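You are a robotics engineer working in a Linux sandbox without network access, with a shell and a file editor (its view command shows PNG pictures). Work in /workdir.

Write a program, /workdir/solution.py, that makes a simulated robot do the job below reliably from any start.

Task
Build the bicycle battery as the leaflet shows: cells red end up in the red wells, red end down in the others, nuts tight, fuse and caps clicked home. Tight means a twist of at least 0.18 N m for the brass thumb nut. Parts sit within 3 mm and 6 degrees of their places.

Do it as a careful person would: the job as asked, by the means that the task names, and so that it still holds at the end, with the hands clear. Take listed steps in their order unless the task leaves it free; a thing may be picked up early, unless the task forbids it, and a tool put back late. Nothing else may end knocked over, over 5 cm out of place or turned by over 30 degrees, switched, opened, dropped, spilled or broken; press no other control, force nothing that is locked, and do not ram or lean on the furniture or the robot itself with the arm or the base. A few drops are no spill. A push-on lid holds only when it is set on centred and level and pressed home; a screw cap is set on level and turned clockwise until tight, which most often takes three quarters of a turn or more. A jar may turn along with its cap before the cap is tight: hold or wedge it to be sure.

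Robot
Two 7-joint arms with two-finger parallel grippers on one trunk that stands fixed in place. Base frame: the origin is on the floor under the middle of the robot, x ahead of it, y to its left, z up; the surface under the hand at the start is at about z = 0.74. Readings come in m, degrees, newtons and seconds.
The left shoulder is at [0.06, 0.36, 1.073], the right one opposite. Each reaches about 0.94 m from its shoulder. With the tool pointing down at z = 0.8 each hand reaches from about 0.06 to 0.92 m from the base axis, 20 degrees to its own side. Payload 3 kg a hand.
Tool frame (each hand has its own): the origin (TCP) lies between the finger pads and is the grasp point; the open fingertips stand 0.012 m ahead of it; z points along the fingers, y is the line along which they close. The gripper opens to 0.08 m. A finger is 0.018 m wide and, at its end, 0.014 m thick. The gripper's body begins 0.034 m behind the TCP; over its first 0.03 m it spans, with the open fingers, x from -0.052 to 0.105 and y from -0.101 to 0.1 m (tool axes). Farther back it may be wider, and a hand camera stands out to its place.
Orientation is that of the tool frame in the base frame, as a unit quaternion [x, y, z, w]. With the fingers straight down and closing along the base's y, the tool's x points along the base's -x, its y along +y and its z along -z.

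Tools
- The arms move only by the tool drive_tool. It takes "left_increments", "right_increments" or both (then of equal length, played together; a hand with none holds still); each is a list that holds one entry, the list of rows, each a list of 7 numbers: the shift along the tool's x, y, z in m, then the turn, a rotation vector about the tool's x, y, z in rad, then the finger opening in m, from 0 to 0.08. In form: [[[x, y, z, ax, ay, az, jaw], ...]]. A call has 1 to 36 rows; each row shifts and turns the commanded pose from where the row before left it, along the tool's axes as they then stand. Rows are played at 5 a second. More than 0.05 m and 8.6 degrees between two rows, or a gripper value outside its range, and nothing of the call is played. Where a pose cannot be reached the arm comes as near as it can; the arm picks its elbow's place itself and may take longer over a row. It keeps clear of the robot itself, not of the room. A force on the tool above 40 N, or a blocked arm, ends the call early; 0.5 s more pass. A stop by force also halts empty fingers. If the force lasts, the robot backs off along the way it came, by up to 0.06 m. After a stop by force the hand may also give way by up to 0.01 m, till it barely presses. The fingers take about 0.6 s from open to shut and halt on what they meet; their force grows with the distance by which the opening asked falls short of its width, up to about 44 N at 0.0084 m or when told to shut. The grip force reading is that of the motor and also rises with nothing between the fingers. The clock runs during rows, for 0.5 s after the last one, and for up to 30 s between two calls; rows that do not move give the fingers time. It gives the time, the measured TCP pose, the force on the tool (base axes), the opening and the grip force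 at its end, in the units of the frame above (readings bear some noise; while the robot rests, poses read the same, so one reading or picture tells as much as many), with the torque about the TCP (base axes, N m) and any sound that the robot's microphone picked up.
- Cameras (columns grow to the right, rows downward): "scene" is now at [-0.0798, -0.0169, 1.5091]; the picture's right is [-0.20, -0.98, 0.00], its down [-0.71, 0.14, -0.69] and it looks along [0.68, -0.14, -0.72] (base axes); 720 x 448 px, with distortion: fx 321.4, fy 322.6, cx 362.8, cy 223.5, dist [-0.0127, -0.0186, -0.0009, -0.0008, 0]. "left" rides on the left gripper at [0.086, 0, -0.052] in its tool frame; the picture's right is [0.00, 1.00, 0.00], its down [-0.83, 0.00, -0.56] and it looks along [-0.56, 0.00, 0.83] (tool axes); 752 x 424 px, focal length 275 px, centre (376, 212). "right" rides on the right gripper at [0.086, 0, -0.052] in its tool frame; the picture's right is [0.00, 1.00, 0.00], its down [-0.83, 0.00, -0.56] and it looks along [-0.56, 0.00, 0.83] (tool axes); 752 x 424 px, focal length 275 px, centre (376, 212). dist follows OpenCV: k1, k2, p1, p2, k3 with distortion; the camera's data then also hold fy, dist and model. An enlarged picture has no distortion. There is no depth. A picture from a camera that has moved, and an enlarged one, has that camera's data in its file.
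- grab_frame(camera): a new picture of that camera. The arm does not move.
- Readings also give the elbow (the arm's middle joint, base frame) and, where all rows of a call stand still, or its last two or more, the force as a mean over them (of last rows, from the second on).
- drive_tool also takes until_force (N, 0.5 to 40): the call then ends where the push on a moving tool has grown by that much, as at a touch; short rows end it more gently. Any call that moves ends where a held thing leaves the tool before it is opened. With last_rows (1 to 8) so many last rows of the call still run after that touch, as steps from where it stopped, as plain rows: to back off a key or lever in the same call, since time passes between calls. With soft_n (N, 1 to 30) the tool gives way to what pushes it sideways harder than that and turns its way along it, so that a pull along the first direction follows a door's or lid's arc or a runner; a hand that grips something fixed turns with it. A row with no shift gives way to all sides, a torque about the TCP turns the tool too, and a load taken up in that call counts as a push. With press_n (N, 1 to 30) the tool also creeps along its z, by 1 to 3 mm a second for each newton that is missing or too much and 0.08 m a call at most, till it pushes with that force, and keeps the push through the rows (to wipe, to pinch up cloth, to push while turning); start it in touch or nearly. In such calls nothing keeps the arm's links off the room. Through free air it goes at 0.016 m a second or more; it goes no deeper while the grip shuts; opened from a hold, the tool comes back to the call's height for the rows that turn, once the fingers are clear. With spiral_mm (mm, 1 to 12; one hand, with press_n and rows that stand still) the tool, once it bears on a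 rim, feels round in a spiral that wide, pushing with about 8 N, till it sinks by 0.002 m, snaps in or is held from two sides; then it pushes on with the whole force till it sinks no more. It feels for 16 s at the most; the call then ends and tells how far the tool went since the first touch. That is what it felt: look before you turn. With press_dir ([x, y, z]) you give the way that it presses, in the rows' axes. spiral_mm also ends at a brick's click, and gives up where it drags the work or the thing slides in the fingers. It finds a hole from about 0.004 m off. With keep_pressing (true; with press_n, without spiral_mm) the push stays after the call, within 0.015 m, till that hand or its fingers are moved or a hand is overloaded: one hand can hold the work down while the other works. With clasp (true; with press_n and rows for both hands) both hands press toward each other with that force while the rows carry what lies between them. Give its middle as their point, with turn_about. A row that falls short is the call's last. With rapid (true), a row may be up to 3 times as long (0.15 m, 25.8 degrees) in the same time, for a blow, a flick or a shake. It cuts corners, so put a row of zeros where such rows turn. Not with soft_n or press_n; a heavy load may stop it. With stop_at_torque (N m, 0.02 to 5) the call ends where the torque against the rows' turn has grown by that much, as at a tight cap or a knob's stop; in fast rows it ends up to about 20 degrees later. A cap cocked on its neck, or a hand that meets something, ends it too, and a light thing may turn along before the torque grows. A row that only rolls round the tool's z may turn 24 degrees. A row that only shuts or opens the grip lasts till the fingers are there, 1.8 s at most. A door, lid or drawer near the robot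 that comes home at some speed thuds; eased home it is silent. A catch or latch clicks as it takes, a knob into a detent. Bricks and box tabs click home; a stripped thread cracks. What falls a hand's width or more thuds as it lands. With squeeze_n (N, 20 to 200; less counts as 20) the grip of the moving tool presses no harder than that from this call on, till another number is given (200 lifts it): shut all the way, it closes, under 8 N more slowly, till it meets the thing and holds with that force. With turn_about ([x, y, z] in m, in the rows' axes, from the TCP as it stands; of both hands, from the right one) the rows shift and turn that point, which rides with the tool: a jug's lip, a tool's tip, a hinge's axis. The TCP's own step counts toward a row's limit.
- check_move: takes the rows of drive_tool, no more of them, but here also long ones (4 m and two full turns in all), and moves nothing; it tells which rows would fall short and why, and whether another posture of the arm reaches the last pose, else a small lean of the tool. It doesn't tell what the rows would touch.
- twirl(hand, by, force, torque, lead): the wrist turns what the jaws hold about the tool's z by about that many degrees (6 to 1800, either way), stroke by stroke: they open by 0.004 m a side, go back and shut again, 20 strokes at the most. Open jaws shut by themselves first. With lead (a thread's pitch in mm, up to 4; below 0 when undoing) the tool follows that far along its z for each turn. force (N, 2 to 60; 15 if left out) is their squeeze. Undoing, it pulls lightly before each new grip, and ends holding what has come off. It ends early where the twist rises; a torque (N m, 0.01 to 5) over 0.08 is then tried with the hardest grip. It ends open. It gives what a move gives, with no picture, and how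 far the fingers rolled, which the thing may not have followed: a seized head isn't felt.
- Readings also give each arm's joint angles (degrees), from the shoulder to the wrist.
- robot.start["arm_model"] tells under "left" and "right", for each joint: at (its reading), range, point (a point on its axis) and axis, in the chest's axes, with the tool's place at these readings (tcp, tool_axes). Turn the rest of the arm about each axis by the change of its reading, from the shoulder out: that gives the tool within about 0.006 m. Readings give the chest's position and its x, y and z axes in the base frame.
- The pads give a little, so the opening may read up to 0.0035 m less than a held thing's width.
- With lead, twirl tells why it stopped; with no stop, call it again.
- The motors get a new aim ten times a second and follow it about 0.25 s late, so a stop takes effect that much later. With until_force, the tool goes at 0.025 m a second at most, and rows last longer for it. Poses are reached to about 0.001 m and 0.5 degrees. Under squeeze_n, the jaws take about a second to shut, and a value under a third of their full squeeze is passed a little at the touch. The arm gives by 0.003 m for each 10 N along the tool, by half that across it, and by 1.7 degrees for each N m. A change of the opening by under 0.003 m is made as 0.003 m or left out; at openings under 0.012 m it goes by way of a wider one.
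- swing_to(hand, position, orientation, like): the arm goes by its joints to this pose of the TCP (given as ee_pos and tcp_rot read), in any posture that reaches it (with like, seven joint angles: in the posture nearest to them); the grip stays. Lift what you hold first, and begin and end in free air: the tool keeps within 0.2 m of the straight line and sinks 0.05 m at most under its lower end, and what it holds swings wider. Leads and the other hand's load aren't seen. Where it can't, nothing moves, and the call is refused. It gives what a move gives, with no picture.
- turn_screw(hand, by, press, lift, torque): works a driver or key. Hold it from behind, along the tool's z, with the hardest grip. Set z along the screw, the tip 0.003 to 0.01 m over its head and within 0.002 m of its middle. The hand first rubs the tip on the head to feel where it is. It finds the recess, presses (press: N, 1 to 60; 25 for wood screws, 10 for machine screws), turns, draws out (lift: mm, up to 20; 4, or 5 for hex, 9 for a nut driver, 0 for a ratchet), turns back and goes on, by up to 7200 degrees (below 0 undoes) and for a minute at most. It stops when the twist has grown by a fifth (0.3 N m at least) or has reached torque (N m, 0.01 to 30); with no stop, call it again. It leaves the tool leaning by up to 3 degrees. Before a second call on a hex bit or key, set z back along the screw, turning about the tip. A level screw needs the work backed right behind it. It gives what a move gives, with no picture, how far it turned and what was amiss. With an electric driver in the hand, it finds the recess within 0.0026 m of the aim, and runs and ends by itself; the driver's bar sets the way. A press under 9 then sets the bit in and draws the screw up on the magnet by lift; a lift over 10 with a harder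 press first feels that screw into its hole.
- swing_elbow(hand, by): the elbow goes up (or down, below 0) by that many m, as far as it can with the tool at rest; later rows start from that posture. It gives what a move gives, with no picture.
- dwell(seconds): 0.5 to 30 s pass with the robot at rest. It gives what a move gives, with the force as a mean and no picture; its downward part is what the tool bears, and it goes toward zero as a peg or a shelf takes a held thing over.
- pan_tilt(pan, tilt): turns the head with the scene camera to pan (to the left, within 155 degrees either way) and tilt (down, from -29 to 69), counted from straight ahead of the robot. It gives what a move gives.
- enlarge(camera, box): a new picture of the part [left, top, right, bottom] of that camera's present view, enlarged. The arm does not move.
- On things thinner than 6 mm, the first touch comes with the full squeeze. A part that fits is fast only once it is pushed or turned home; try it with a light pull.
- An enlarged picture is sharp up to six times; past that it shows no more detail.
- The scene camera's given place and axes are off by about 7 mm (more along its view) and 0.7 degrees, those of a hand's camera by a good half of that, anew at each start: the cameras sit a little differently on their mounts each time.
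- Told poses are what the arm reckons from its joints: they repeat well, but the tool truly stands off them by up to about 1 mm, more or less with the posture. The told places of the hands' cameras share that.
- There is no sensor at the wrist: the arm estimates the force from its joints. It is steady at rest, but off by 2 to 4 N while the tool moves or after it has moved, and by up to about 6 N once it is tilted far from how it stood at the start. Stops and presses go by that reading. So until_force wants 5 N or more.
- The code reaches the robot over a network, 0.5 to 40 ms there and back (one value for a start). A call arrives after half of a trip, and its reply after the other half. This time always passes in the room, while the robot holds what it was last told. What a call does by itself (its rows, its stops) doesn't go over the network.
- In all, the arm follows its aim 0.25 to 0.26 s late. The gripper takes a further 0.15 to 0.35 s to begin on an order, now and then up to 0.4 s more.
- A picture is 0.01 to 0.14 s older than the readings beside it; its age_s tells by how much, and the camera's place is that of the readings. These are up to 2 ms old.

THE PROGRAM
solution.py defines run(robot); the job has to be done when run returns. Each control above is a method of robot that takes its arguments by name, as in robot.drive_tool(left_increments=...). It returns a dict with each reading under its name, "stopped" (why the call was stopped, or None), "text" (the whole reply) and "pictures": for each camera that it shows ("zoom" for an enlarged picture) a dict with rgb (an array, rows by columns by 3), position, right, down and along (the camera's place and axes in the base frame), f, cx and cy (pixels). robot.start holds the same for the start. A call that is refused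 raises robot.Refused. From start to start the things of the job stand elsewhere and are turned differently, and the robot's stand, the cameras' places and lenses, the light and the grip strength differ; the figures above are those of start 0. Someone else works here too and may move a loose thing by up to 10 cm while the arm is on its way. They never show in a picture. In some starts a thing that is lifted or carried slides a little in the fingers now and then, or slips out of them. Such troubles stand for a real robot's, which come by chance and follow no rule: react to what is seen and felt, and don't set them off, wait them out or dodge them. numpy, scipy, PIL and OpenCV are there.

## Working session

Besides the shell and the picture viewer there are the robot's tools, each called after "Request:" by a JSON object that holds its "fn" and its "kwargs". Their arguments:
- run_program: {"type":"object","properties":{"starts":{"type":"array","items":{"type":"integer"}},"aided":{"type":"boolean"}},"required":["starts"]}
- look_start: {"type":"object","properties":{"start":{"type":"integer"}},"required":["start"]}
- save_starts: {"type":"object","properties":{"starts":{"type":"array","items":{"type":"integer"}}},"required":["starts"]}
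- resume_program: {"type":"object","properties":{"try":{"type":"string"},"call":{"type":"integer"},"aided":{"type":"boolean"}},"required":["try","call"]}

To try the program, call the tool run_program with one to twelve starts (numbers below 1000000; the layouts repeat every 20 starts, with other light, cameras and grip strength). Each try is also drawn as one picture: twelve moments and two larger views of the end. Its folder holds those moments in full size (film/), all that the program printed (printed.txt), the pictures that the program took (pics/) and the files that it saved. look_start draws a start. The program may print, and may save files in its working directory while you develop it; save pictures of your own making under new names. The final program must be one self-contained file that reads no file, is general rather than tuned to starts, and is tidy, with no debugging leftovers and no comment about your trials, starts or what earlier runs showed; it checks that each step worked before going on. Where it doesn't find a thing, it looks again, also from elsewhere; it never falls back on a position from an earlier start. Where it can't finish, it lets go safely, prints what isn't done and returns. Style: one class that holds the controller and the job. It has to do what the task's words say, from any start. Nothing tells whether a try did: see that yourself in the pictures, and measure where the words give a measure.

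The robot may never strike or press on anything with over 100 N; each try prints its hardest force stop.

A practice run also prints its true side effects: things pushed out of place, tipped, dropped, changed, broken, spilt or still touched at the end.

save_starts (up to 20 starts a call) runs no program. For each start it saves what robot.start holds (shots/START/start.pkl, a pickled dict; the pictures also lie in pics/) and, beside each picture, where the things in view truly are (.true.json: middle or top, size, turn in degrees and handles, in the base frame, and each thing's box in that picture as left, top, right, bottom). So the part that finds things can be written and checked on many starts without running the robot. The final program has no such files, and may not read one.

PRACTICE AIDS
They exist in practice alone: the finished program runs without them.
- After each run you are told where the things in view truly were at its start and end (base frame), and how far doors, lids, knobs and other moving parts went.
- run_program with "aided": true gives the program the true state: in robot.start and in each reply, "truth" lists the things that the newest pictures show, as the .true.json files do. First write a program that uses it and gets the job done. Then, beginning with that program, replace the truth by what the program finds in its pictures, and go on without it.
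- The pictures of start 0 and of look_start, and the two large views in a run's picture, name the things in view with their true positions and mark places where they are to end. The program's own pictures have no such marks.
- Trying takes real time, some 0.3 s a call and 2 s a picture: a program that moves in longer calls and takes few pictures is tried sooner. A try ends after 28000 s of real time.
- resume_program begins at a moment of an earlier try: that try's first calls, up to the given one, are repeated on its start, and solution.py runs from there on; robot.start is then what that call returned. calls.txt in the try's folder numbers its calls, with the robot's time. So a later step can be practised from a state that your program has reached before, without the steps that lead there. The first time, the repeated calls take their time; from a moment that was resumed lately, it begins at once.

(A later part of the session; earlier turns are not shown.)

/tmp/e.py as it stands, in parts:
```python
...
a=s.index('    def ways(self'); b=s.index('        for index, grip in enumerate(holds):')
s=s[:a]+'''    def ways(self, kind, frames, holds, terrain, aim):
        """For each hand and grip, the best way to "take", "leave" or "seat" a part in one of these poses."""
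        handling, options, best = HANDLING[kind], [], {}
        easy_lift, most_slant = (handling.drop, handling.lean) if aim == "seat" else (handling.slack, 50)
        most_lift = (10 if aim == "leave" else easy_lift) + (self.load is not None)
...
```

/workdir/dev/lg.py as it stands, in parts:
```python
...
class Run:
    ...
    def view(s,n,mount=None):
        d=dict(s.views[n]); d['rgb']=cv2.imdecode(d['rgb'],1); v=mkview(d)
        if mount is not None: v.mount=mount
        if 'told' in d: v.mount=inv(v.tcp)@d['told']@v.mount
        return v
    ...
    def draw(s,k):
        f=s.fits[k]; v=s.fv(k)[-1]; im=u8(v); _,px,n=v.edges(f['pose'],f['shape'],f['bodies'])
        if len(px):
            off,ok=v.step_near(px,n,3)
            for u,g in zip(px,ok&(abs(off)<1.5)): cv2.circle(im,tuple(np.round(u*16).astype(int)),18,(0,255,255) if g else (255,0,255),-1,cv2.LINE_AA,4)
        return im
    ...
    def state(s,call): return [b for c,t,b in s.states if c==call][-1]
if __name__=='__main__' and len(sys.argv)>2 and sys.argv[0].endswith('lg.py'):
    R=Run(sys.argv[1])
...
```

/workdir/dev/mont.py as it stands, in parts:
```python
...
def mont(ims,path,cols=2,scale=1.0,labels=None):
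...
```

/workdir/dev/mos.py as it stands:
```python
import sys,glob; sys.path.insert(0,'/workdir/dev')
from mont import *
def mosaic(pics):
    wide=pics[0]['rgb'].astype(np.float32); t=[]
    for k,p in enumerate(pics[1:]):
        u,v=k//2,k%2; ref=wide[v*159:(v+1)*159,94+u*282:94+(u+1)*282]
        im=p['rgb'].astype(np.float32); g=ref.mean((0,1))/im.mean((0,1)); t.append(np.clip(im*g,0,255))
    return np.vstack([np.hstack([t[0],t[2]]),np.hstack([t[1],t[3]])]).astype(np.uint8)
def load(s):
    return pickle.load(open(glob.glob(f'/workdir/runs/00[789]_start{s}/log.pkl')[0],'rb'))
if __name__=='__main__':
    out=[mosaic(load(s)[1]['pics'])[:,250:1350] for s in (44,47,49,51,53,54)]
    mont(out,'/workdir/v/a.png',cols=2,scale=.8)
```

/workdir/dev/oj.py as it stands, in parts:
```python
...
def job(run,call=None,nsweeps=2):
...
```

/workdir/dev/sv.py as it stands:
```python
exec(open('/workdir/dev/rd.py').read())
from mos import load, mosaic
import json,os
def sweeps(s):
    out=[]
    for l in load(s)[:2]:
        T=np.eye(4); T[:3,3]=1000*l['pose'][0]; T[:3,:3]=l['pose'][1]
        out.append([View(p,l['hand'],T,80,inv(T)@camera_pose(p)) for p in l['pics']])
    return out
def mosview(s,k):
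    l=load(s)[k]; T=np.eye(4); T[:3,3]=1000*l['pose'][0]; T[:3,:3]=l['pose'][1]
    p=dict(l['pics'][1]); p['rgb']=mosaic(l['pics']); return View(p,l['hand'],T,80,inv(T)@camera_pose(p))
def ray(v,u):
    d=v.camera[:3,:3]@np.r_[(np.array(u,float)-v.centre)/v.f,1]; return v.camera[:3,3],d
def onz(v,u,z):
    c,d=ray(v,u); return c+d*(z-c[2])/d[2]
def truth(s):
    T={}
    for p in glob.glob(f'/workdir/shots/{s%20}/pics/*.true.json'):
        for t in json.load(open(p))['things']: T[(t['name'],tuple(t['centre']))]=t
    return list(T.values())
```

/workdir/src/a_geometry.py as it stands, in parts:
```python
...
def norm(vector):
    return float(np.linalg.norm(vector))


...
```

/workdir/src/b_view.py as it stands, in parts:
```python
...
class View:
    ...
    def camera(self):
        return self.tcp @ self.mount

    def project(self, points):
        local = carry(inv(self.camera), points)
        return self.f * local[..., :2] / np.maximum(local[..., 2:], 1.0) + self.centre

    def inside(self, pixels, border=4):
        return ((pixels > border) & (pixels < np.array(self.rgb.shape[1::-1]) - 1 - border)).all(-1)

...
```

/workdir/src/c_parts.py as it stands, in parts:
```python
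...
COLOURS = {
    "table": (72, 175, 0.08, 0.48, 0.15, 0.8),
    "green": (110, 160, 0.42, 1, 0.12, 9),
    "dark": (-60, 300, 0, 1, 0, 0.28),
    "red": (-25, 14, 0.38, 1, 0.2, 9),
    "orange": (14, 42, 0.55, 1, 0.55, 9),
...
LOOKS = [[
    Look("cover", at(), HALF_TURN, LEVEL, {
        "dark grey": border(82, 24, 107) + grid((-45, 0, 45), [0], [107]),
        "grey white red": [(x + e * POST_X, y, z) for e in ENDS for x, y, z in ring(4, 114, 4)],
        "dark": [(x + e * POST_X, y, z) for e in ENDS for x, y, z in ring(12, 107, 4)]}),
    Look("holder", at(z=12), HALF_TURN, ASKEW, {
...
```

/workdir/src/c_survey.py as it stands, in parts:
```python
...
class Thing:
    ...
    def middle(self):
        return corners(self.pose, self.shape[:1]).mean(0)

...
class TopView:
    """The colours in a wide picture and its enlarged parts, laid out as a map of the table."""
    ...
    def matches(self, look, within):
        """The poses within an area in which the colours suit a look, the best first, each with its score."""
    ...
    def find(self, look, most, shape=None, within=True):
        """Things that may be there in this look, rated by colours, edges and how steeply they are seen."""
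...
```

```bash
cd /workdir && dev/br 025_start86 | cut -c1-400; dev/br 025_start92 | cut -c1-400
```

```text
== /workdir/runs/025_start86/printed.txt
[11s c16] identify 17s missing {} base (array([659.59, -37.62]), -13.8)
     C0:85(6.8) C1:91(5.1) C2:94(5.1) C3:89(5.0) C4:45(3.0) C5:89(5.2) C6:90(0.0) C7:90(0.0) C8:85(0.0) C9:90(0.0) C10:96(0.0) C11:90(0.0) C12:89(0.0) SWING C13:86(4.5) C14:35(1.9) C15:29(4.7) C16:96(5.2) C17:29(2.2) C18:30(2.9) C19:92(5.0) C20:39(3.9) C21:28(1.1) C22:26(3.0) C23:22(2.5) C24:34(0.8) C25:89(5.2) C26:43(5.0) C27:31(6.9) C28:26(1.3) C29:25(1.1) C30:32(3.7) C31:91(5.3) C32:91(0.1) C33
[64s c39] identify 16s missing {'cover': 1} base (array([662.78, -36.5 ]), -13.9)
[64s c39] calibrated {'left': array([ 82.91,   3.62, -55.66,  -0.01,  -0.18,   0.22]), 'right': array([ 87.63,   2.34, -58.02,  -0.15,   0.11,   0.16])}
     I39:84x2 <l sl0> G41:67(0.3) <in 2.7> ['heard: thud']
[99s c49] DROPPED red cell near [691.02   8.9  954.16]
red cell: it slipped (test)
[108s c62] identify 17s missing {} base (array([662.12, -38.36]), -14.3)
[164s c86] DONE red cell 1  SWING I42:82x2 <l sl0> G44:71(0.2) <in 3.4> M45:91(0.1) L46:94(0.3) L47:94(0.0) L48:90(0.2) L49:90(0.0) H50:97(z0.7) H51:54(z-2.9)
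     I52:83x2 <l sl1> G54:67(0.3)
[179s c95] DROPPED red cell near [670.6  246.1  935.53]
red cell: it slipped (test)
[188s c108] identify 16s missing {'cover': 1} base (array([661.17, -38.96]), -14.4)
[213s c121] identify 31s missing {} base (array([661.65, -38.59]), -14.4)
[273s c142] DONE red cell 2  I55:88x2 <l sl0> G57:72(0.3) <in 1.3> M58:89(0.1) L59:89(0.2) L60:89(0.0) L61:82(0.8) L62:82(0.0) H63:96(z0.3) H64:51(z-0.6)
     I65:87x2 <l sl0> G67:74(0.2) <in 0.9> ['heard: thud']
[290s c152] DROPPED blue cell near [697.41  46.13 953.27]
blue cell: it slipped (test)
[298s c165] identify 11s missing {} base (array([663.06, -38.09]), -14.2)
[346s c187] DONE blue cell 3  I68:87x2 <l sl0> G70:72(0.4) <in 12.2> M71:86(0.1) L72:92(1.2) L73:93(0.0) L74:86(0.3) L75:87(0.0) H76:97(z0.1) H77:44(z-1.8)
     I78:100x2 <l sl0> G80:98(0.3) <in 22.0>
[363s c197] DROPPED spacer near [590.19 -20.36 923.84]
spacer: it slipped (test)
[372s c210] identify 10s missing {} base (array([662.05, -38.88]), -14.2)
[415s c230] DONE spacer 4  I81:100x2 <l sl0> G83:95(0.3) <in 21.5> M84:100(0.0) L85:85(0.3) L86:88(0.1) L87:84(0.3) L88:86(0.1) H89:98(z0.6) H90:18(z-1.8)
     I91:99x2 <l sl0> G93:94(0.2)
[434s c239] DROPPED spacer near [ 624.1  -137.6   840.05]
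spacer: it slipped (test)
[446s c253] identify 12s missing {} base (array([662.28, -38.19]), -14.1)
     I94:83x7
spacer: it is not where it was seen
[485s c272] identify 13s missing {} base (array([661.81, -37.78]), -14.2)
     I101:83x2 <r sl0> G103:71(0.4)
[516s c280] SET DOWN spacer
[574s c307] DONE spacer 5  I104:93x2 <l sl45> G106:97(0.2) <in 47.1> M107:100(0.1) L108:94(0.4) L109:94(0.0) L110:79(0.6) L111:89(0.1) H112:95(z0.4) H113:12(z2.1)
     I115:94x2 <l sl0> G116:97(0.3) <in 0.0> SWING
[599s c320] DROPPED holder near [480.13 -92.88 939.35]
holder: it slipped (test)
[608s c333] identify 12s missing {} base (array([662.05, -38.75]), -14.2)
[657s c354] DONE holder 6  I117:91x2 <r sl10> G119:96(0.2) <in 0.0> M120:94(0.0) L121:85(0.5) L122:88(0.1) H123:89(z0.5) H124:16(z1.3)
     I125:100x2 <r sl9> G127:79(0.1) <in 0.0> ['heard: thud']
[675s c365] DROPPED board near [ 508.2  -298.52  917.1 ]
board: it slipped (test)
     SWING
[691s c381] identify 8s missing {'cap': 1} base (array([660.71, -38.35]), -14.1)
[730s c401] DONE board 7  I128:100x2 <r sl0> G130:86(0.2) <in 0.0> M131:79(0.1) M132:80(0.1) M133:79(1.9) M134:79(2.2) M135:26(1.1) M136:22(0.4) M137:80(5.0) M138:79(4.9) M139:80(4.8) M140:25(0.9) M141:11(2.0) L142:85(1.3) L143:86(0.2) H144:98(z-0.2) H145:32(z1.0)
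[744s c415] identify 7s missing {} base (array([661.81, -38.71]), -14.1)
     I195:51x114
fuse: it is not where it was seen
     SWING
[780s c433] identify 8s missing {} base (array([661.4, -39.7]), -14.3)
     I302:47x114
fuse: it is not where it was seen
[809s c449] identify 8s missing {'fuse': 1} base (array([662.89, -37.93]), -14.2)
[825s c462] identify 20s missing {} base (array([661.33, -39.09]), -14.2)
     I412:47x114
fuse: it is not where it was seen
[871s c479] identify 7s missing {} base (array([662.72, -38.2 ]), -14.3)
     I504:84x17
fuse: it is not where it was seen
[896s c495] identify 7s missing {'leaflet': 1, 'fuse': 1} base (array([662.12, -39.28]), -14.2)
[912s c508] identify 19s missing {'leaflet': 1} base (array([661.25, -38.69]), -14.1)
[940s c521] identify 24s missing {'leaflet': 1} base (array([661.25, -38.69]), -14.1)
     SWING
[974s c536] identify 35s missing {'leaflet': 1} base (array([661.25, -38.69]), -14.1)
     I505:98x2 <l sl1> G507:34(0.9) G508:12(1.8) G509:18(0.9) ['heard: thud']
[1022s c545] DROPPED fuse near [463.2    1.9  907.98]
fuse: it slipped (test)
[1031s c558] identify 7s missing {} base (array([661.42, -37.89]), -14.1)
     I529:93x21 STOP[c565 z=767.3]
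fuse: something is in the way
[1070s c580] identify 7s missing {} base (array([661.42, -38.43]), -14.2)
     I550:91x21 STOP[c587 z=768.9]
fuse: something is in the way
     SWING
[1113s c603] identify 7s missing {} base (array([662.84, -38.37]), -14.3)
     I571:98x20
Not done: 1 x fuse, 4 x blue cell, 3 x red cell, 1 x cover, 2 x nut, 2 x cap
[1135s c607] END real 1313s cpu 399s
== /workdir/runs/025_start92/printed.txt
[11s c16] identify 15s missing {} base (array([ 584.47, -135.23]), 49.1)
     SWING C0:89(5.2) C1:90(6.7) C2:91(5.8) C3:58(2.0) C4:93(6.0) C5:60(3.1) C6:92(5.7) C7:87(0.3) C8:87(0.0) C9:88(0.0) C10:88(0.0) C11:79(0.0) C12:92(0.0) C13:91(0.0) C14:94(5.3) C15:94(6.2) C16:94(5.6) C17:94(6.2) C18:97(6.3) C19:95(0.1) C20:94(0.0) C21:92(0.0) C22:96(0.0) C23:92(0.0) C24:96(0.0) C25:97(0.0)
[62s c39] identify 15s missing {} base (array([ 588.19, -129.43]), 49.4)
[62s c39] calibrated {'left': array([ 85.23,   0.06, -44.95,  -0.31,  -0.02,  -0.17]), 'right': array([ 87.28,   3.97, -54.76,  -0.2 ,  -0.31,   0.49])}
     I26:85x7 <l sl0> G33:64(0.3) <in 2.8> ['heard: thud']
[95s c49] DROPPED red cell near [659.07  77.58 953.96]
red cell: it slipped (test)
[103s c62] identify 14s missing {} base (array([ 586.18, -132.17]), 49.2)
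     I34:88x2 <r sl0> G36:62(0.3) STOP[c70 z=876.7]
red cell: it slipped out of the fingers
[145s c85] identify 14s missing {} base (array([ 586.42, -132.13]), 49.4)
[190s c105] DONE red cell 1  I37:88x7 <r sl0> G44:67(0.2) <in 3.6> M45:90(0.1) L46:95(0.7) L47:95(0.1) L48:88(0.3) L49:89(0.0) H50:94(z0.5) H51:54(z0.1)
     I52:84x2 <r sl0> G54:66(0.1)
[204s c114] DROPPED red cell near [658.2  110.1  935.37]
red cell: it slipped (test)
[218s c128] identify 14s missing {} base (array([ 586.33, -131.53]), 49.4)
[264s c149] DONE red cell 2  I55:85x7 <r sl0> G62:69(0.3) <in 0.0> M63:88(0.1) L64:91(0.4) L65:91(0.1) L66:86(0.5) L67:87(0.1) STOP[c146 z=817.7] H68:98(z0.4) H69:58(z0.1)
     I70:86x2 <r sl0> G72:74(0.1) <in 12.7> ['heard: thud']
[280s c159] DROPPED blue cell near [588.95 -85.6  952.89]
blue cell: it slipped (test)
[292s c173] identify 14s missing {'blue cell': 1} base (array([ 585.54, -131.55]), 49.4)
[314s c186] identify 28s missing {'red cell': 1} base (array([ 586.35, -131.82]), 49.3)
     I73:86x2 <l sl0> G75:74(0.4) <in 15.9> M76:93(0.1) L77:79(1.0) L78:86(0.0) STOP[c198 z=906.2]
blue cell: something is in the way
[368s c206] identify 5s missing {'red cell': 1} base (array([ 586.27, -131.15]), 49.2)
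     <in 13.9> M79:80(0.4) M80:89(1.0) M81:81(5.9) M82:53(1.0) M83:37(5.2) M84:49(10.1) M85:64(2.6) M86:47(2.5) M87:64(4.6) M88:47(1.9) M89:44(8.1) L90:80(0.5) L91:86(0.1) STOP[c211 z=906.3]
blue cell: something is in the way
[394s c219] identify 5s missing {'red cell': 1} base (array([ 587.39, -131.4 ]), 49.2)
     <in 15.4> M92:76(0.2) M93:96(1.9) L94:78(1.2) L95:82(0.1) STOP[c224 z=906.3]
blue cell: something is in the way
[418s c232] identify 5s missing {'red cell': 1} base (array([ 587.2 , -131.59]), 49.2)
[447s c246] DONE blue cell 3  <in 15.6> M96:97(0.1) L97:80(1.4) L98:82(0.1) L99:74(0.3) L100:79(0.0) H101:98(z0.1) H102:52(z-1.1)
[457s c259] identify 13s missing {'red cell': 1} base (array([ 586.22, -131.54]), 49.2)
     I103:99x7 <r sl0> G110:100(0.2) <in 21.7> ['heard: thud']
[490s c269] DROPPED spacer near [548.47  18.97 924.01]
spacer: it slipped (test)
     SWING
[505s c285] identify 12s missing {'red cell': 1} base (array([ 586.76, -130.51]), 49.5)
[551s c308] DONE spacer 4  I111:98x7 <r sl0> G118:100(0.1) <in 21.0> SWING M119:100(0.0) L120:85(1.3) L121:91(0.1) L122:88(0.2) L123:92(0.1) H124:89(z-0.2) H125:12(z-0.6)
     I126:99x2 <r sl0> G128:99(0.4)
[566s c317] DROPPED spacer near [551.2   18.3  865.54]
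spacer: it slipped (test)
     SWING
[581s c333] identify 12s missing {'blue cell': 1} base (array([ 586.55, -131.72]), 49.2)
[623s c353] DONE spacer 5  I129:99x2 <r sl0> G131:100(1.3) <in 23.1> M132:100(0.1) L133:84(0.3) L134:84(0.1) L135:86(0.5) L136:85(0.1) H137:97(z0.2) H138:30(z-0.3)
     SWING I140:92x6 STOP[c370 z=762.0] <r sl12> G145:93(0.2) <in 3.0> ['heard: thud']
[666s c375] DROPPED holder near [ 470.62 -335.8   907.44]
holder: it slipped (test)
[678s c389] identify 10s missing {'blue cell': 1} base (array([ 587.22, -131.53]), 49.4)
     I146:82x6 <r sl9> G152:95(0.2) <in 6.9> M153:94(0.1) L154:85(1.0) L155:89(0.1) STOP[c407 z=853.3] STOP[c409 z=853.1] STOP[c414 z=853.0]
holder: it didn't go in
[733s c422] identify 4s missing {'red cell': 1, 'cover': 1} base (array([ 585.7 , -131.73]), 49.4)
[738s c428] identify 9s missing {'red cell': 1, 'cover': 1} base (array([ 585.7 , -131.72]), 49.3)
     SWING
[751s c436] identify 13s missing {'red cell': 1, 'cover': 1} base (array([ 585.69, -131.73]), 49.3)
[767s c442] identify 17s missing {'red cell': 1, 'cover': 1} base (array([ 585.7 , -131.73]), 49.4)
     <in 6.9> M156:44(0.1) M157:93(3.7) L158:85(0.7) L159:91(0.2) STOP[c453 z=856.8] STOP[c457 z=856.6] STOP[c460 z=856.6]
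holder: it didn't go in
[818s c468] identify 5s missing {'base': 1, 'cover': 1} base (array([ 586.4 , -131.17]), 49.5)
[824s c474] identify 9s missing {'base': 1, 'cover': 1} base (array([ 586.4 , -131.17]), 49.5)
[835s c480] identify 12s missing {'red cell': 1, 'cover': 1} base (array([ 586.85, -132.01]), 49.8)
[850s c486] identify 17s missing {'red cell': 1, 'cover': 1} base (array([ 585.64, -131.59]), 49.3)
     <in 3.2> M160:90(0.1) L161:81(0.6) L162:83(0.1) STOP[c497 z=856.6] STOP[c499 z=856.8] STOP[c504 z=856.6]
holder: it didn't go in
[900s c512] identify 4s missing {'blue cell': 1, 'cover': 1} base (array([ 585.51, -131.48]), 49.3)
[906s c518] identify 7s missing {'red cell': 1, 'cover': 1} base (array([ 585.21, -132.16]), 49.4)
[915s c524] identify 13s missing {'red cell': 1, 'cover': 1} base (array([ 585.29, -132.05]), 49.4)
[931s c530] identify 18s missing {'red cell': 1, 'cover': 1} base (array([ 585.35, -131.88]), 49.4)
     <in 3.2> ['heard: thud'] STOP[c532 z=981.7]
holder: it slipped out of the fingers
[965s c546] identify 12s missing {'red cell': 1} base (array([ 585.81, -130.11]), 49.4)
     I163:90x2 <r sl8> G165:93(0.5) <in 0.1> M166:41(0.2) M167:95(3.4) L168:82(0.9) L169:88(0.1) STOP[c563 z=851.2] STOP[c568 z=850.9] STOP[c571 z=850.9]
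holder: it didn't go in
[1013s c571] SET DOWN holder
Not done: 1 x holder, 4 x blue cell, 3 x red cell, 1 x board, 1 x fuse, 1 x cover, 2 x nut, 2 x cap
[1032s c578] END real 1288s cpu 354s
```

```bash
cd /workdir && grep -l "slipped out" runs/0[12]*/printed.txt; for f in $(grep -l "slipped out" runs/02[1-3]*/printed.txt); do echo == $f; grep -B3 "slipped out" $f | grep -v fit# | cut -c1-420; done; cat > /tmp/t.py <<'E'
exec(open('/workdir/dev/sv.py').read())
from collections import defaultdict
D=defaultdict(list)
for s in range(20):
    for t in truth(s): D[t['name']].append(t['centre'])
for k,v in D.items(): v=np.array(v)*1000; print(k,len(v),v.min(0),v.max(0))
E
python3 /tmp/t.py
```

```text
runs/018_start0/printed.txt
runs/022_start69/printed.txt
runs/023_start71/printed.txt
runs/025_start92/printed.txt
== runs/022_start69/printed.txt
[188s c112] INSERT board [0. 0.] cost 1.0 lift 0.0 slant 0 held [-1.11  0.04  1.03]
      play c113 travel right ok=False {} z=909.7 err=[-60.38 -78.57   2.66] rot=[-8.65 -0.29  1.17] F=[1.1, 0.5, -0.2] T=[0.01, -0.07, 0.27] jaw=0.0/31N stopped in row 6 (right hand): the held thing left the tool; the commanded pose is now the
board: it slipped out of the fingers
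== runs/023_start71/printed.txt
      play c98 grasp left ok=True {'squeeze_n': 30} z=813.0 err=[-0.1 -0.1  0. ] rot=[-0.  0.  0.] F=[-1.4, -1.1, 0.6] T=[0.06, -0.07, 0.1] jaw=20.2/26N None
      play c100 rise left ok=False {} z=859.8 err=[  0.3    0.   -92.21] rot=[-0.    0.02 -0.03] F=[-0.1, -0.7, 0.1] T=[0.11, 0.02, -0.01] jaw=0.7/0N stopped in row 5 (left hand): the held thing left the tool; the commanded pose is now the 
red cell: it slipped out of the fingers
--
[561s c334] INSERT spacer [74.  0.] cost 4.0 lift 22.0 slant 0 held [ 0.13 -0.15 -0.16]
      >> ['heard: thud']
      play c335 travel left ok=False {} z=923.5 err=[-167.76  221.95   -0.34] rot=[ 0.18  0.18 -6.46] F=[-0.5, 0.4, -0.8] T=[-0.03, -0.05, -0.14] jaw=0.0/0N stopped in row 3 (left hand): the held thing left the tool; the commanded pose is now the 
spacer: it slipped out of the fingers
battery base 16 [ 436. -197.  801.] [739.  66. 801.]
lithium cell 160 [461. -17. 780.] [770. 417. 780.]
cell holder 16 [ 343. -489.  746.] [529.  40. 763.]
contact board 16 [ 440. -453.  748.] [666.   3. 765.]
battery cover 16 [ 565. -435.  797.] [ 842. -176.  797.]
spacer tube 32 [ 346. -153.  758.] [699. 489. 758.]
```

```bash
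cd /workdir && grep -A1 "c128\] identify\|c173\] identify\|c186\] identify\|c259\] identify" runs/025_start92/printed.txt | grep -v "^--" | cut -c1-420; grep -A1 "c39\] identify\|c415\] identify\|c433\] identify\|c479\] identify\|c536\] identify" runs/025_start86/printed.txt | grep -o "fus[0-9]*([0-9,-]*)"; python3 - <<'E'
import sys; sys.argv=['x']; exec(open('/workdir/dev/lg.py').read())
ims=[];lab=[]
R=Run('025_start92'); k=90; ims.append(R.draw(k)); lab.append('92 #90')
R=Run('025_start86')
for k in (195,302,504,505,507): ims.append(R.draw(k)); lab.append(f'86 #{k}')
mont(ims,'/workdir/v/a.png',cols=3,scale=.68,labels=lab)
E
```

```text
[218s c128] identify 14s missing {} base (array([ 586.33, -131.53]), 49.4)
      lea74(887,-37) boa99(561,-350) hol83(402,-377) cov75(653,-425) red92(629,172) red83(676,153) red82(659,110) blu81(595,86) blu75(647,215) blu73(642,68) blu68(664,258) blu68(710,239) red90(728,-77) cap99(387,-179) cap96(523,55) fus95(453,-211) nut94(386,-129) spa93(476,-59) spa91(434,144) nut90(428,77)
[292s c173] identify 14s missing {'blue cell': 1} base (array([ 585.54, -131.55]), 49.4)
      lea66(886,-36) boa99(561,-350) hol80(401,-378) cov73(652,-426) red89(628,172) blu79(594,86) red78(675,153) blu69(664,258) blu67(646,215) blu64(709,239) red81(728,-78) cap96(522,55) cap95(387,-180) fus94(453,-212) nut94(386,-129) spa92(476,-60) nut92(428,76) spa89(433,144)
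[314s c186] identify 28s missing {'red cell': 1} base (array([ 586.35, -131.82]), 49.3)
      lea66(886,-36) boa99(561,-350) hol80(401,-378) cov73(652,-426) red93(628,172) blu83(646,215) blu83(594,87) red82(676,153) blu76(710,239) blu69(664,258) blu84(728,-78) cap96(522,55) cap95(387,-180) fus94(453,-212) spa94(476,-60) nut94(386,-129) nut92(428,76) spa89(433,144)
[457s c259] identify 13s missing {'red cell': 1} base (array([ 586.22, -131.54]), 49.2)
      lea66(885,-37) boa99(561,-350) hol83(401,-378) cov72(652,-426) red87(628,171) red73(675,153) blu71(646,215) blu70(710,239) blu67(664,258) blu83(728,-78) cap99(522,54) fus96(453,-212) cap95(387,-180) nut94(428,76) nut93(386,-129) spa91(476,-59) spa89(432,144)
fus47(509,-205)
fus50(473,-12)
fus47(457,15)
fus46(507,-354)
fus81(464,2)
```

View /workdir/v/a.png

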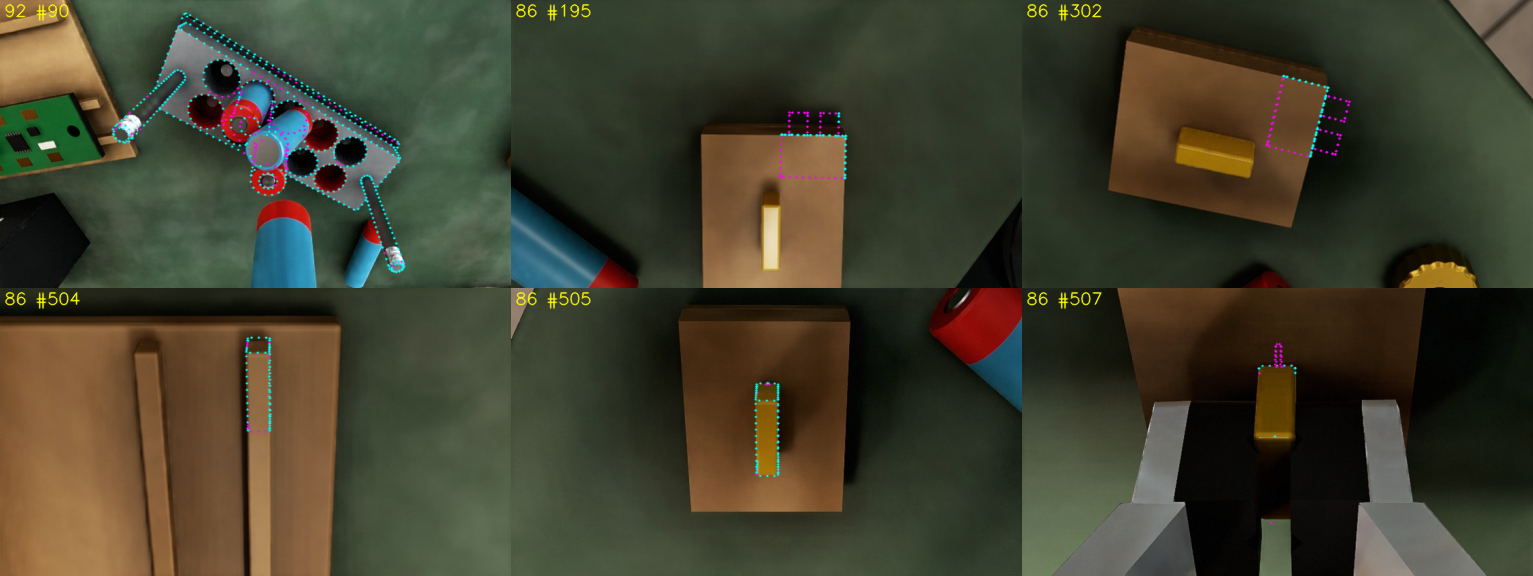

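```bash
cd /workdir && cp dev/oj.py /tmp/t.py && cat >> /tmp/t.py <<'E'
def labelim(top,i):
    pal={'table':(0,90,0),'green':(0,255,0),'dark':(30,30,30),'red':(255,0,0),'orange':(255,140,0),'wood':(140,90,40),'brass':None,'yellow':(255,255,0),'blue':(0,120,255),'white':(255,255,255),'grey':(140,140,140)}
    L=top.labels[i]; im=np.full(L.shape+(3,),(90,0,90),np.uint8)
    for n in ['grey','table','dark','green','red','wood','orange','blue','white','yellow']:
        im[L>>list(COLOURS).index(n)&1>0]=pal[n]
    return im
def crops(j,p,r=40,size=240):
    out=[]
    for views in j.sweeps:
        top=TopView(views)
        for i,v in list(enumerate(views))[1:]:
            u=v.project(np.array(p,float))
            if v.inside(u,10):
                h=r*v.f/norm(v.camera[:3,3]-p); M=np.array([[size/2/h,0,size/2-u[0]*size/2/h],[0,size/2/h,size/2-u[1]*size/2/h]])
                out+=[cv2.warpAffine(u8(v),M,(size,size),flags=cv2.INTER_CUBIC),cv2.warpAffine(labelim(top,i),M,(size,size),flags=cv2.INTER_NEAREST)]
    return out
if __name__=='__main__':
  ims=[]
  j=job('025_start86',415); ims+=crops(j,(463,0,757))
  for views in j.sweeps:
    top=TopView(views)
    for look in sum(LOOKS,[]):
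        if look.kind=='fuse': print([(round(t.quality,2),t.middle.round().tolist()) for t in top.find(look,1)])
  j=job('025_start88',351); ims+=crops(j,(840,-320,800),120)
  j=job('025_start86',39); ims+=crops(j,(842,-257,800),120)
  mont(ims,'/workdir/v/a.png',cols=6,scale=1)
E
python3 /tmp/t.py; sed -n '/^def labelim/,/^if __name__/p' /tmp/t.py | head -n -1 >> dev/oj.py
```

```text
[(0.48, [872.0, 112.0, 743.0]), (0.34, [1053.0, -69.0, 743.0]), (0.31, [1003.0, 12.0, 743.0]), (0.29, [958.0, -30.0, 743.0])]
[(0.35, [507.0, -338.0, 761.0]), (0.44, [507.0, -194.0, 761.0]), (0.32, [588.0, -206.0, 761.0]), (0.28, [614.0, -336.0, 761.0])]
[(0.26, [763.0, 171.0, 743.0]), (0.11, [743.0, 209.0, 743.0]), (0.35, [479.0, -12.0, 743.0]), (0.22, [507.0, -377.0, 743.0])]
[(0.5, [633.0, 24.0, 743.0]), (0.39, [597.0, 32.0, 743.0]), (0.08, [451.0, 23.0, 743.0])]
[(0.41, [461.0, 6.0, 761.0]), (0.35, [476.0, -16.0, 761.0]), (0.14, [757.0, 166.0, 761.0]), (0.23, [696.0, 153.0, 761.0])]
[(0.32, [763.0, 182.0, 743.0]), (0.15, [749.0, 214.0, 743.0]), (0.42, [460.0, 25.0, 743.0]), (0.31, [474.0, -7.0, 743.0])]
```

View /workdir/v/a.png

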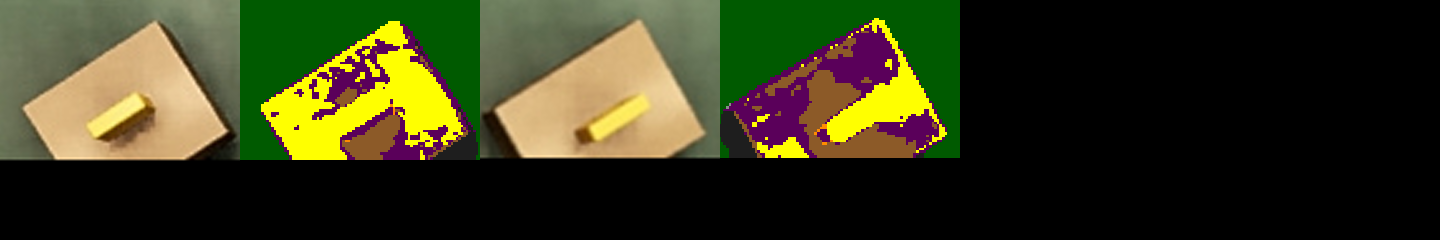

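```bash
cd /workdir && cp dev/oj.py /tmp/t.py && cat >> /tmp/t.py <<'E'
ims=[]
for run,c,p in (('025_start88',351,(840,-320,847)),('025_start86',39,(842,-257,847))):
    j=job(run,c)
    if c==39:
        R=Run(run); j.sweeps=[[R.view(n,j.mount[R.views[n]['hand']]) for n in range(i,i+5)] for i in (0,5)]
    for views in j.sweeps:
        print([v.project(np.array(p,float)).round().tolist() for v in views])
        top=TopView(views); print([(round(t.quality,2),t.middle.round().tolist()) for t in top.find(LOOKS[0][0],1)], [(round(s,2),f[:2,3].round().tolist()) for s,f in islice(top.matches(LOOKS[0][0],True),3)])
        if views[0].hand=='right': ims+=[u8(views[0]),labelim(top,0)]
mont(ims,'/workdir/v/a.png',cols=2,scale=1)
E
python3 /tmp/t.py
```

```text
[[114.0, 347.0], [54.0, 926.0], [54.0, 502.0], [-698.0, 926.0], [-698.0, 502.0]]
[(0.13, [401.0, 134.0, 794.0]), (0.09, [397.0, 63.0, 794.0]), (0.1, [756.0, -245.0, 794.0]), (0.17, [692.0, 73.0, 794.0])] [(0.34, [400.0, 132.0]), (0.33, [398.0, 62.0]), (0.32, [754.0, -246.0])]
[[332.0, 353.0], [635.0, 943.0], [635.0, 519.0], [-117.0, 943.0], [-117.0, 519.0]]
[(0.29, [846.0, -304.0, 793.0]), (0.03, [802.0, -300.0, 793.0]), (0.29, [831.0, -162.0, 793.0]), (0.21, [868.0, -341.0, 793.0])] [(0.62, [846.0, -306.0]), (0.45, [802.0, -300.0]), (0.43, [836.0, -164.0])]
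[[146.0, 350.0], [139.0, 933.0], [139.0, 509.0], [-613.0, 933.0], [-613.0, 509.0]]
[(0.23, [652.0, -7.0, 794.0]), (0.12, [818.0, 171.0, 794.0]), (0.39, [841.0, 93.0, 794.0]), (0.14, [803.0, 125.0, 793.0])] [(0.52, [652.0, -4.0]), (0.45, [814.0, 176.0]), (0.45, [838.0, 92.0])]
[[366.0, 348.0], [727.0, 929.0], [727.0, 505.0], [-25.0, 929.0], [-25.0, 505.0]]
[(0.66, [842.0, -259.0, 794.0]), (0.19, [630.0, -64.0, 794.0]), (0.18, [406.0, -176.0, 793.0]), (0.18, [409.0, -127.0, 794.0])] [(0.55, [838.0, -258.0]), (0.49, [628.0, -66.0]), (0.4, [406.0, -176.0])]
```

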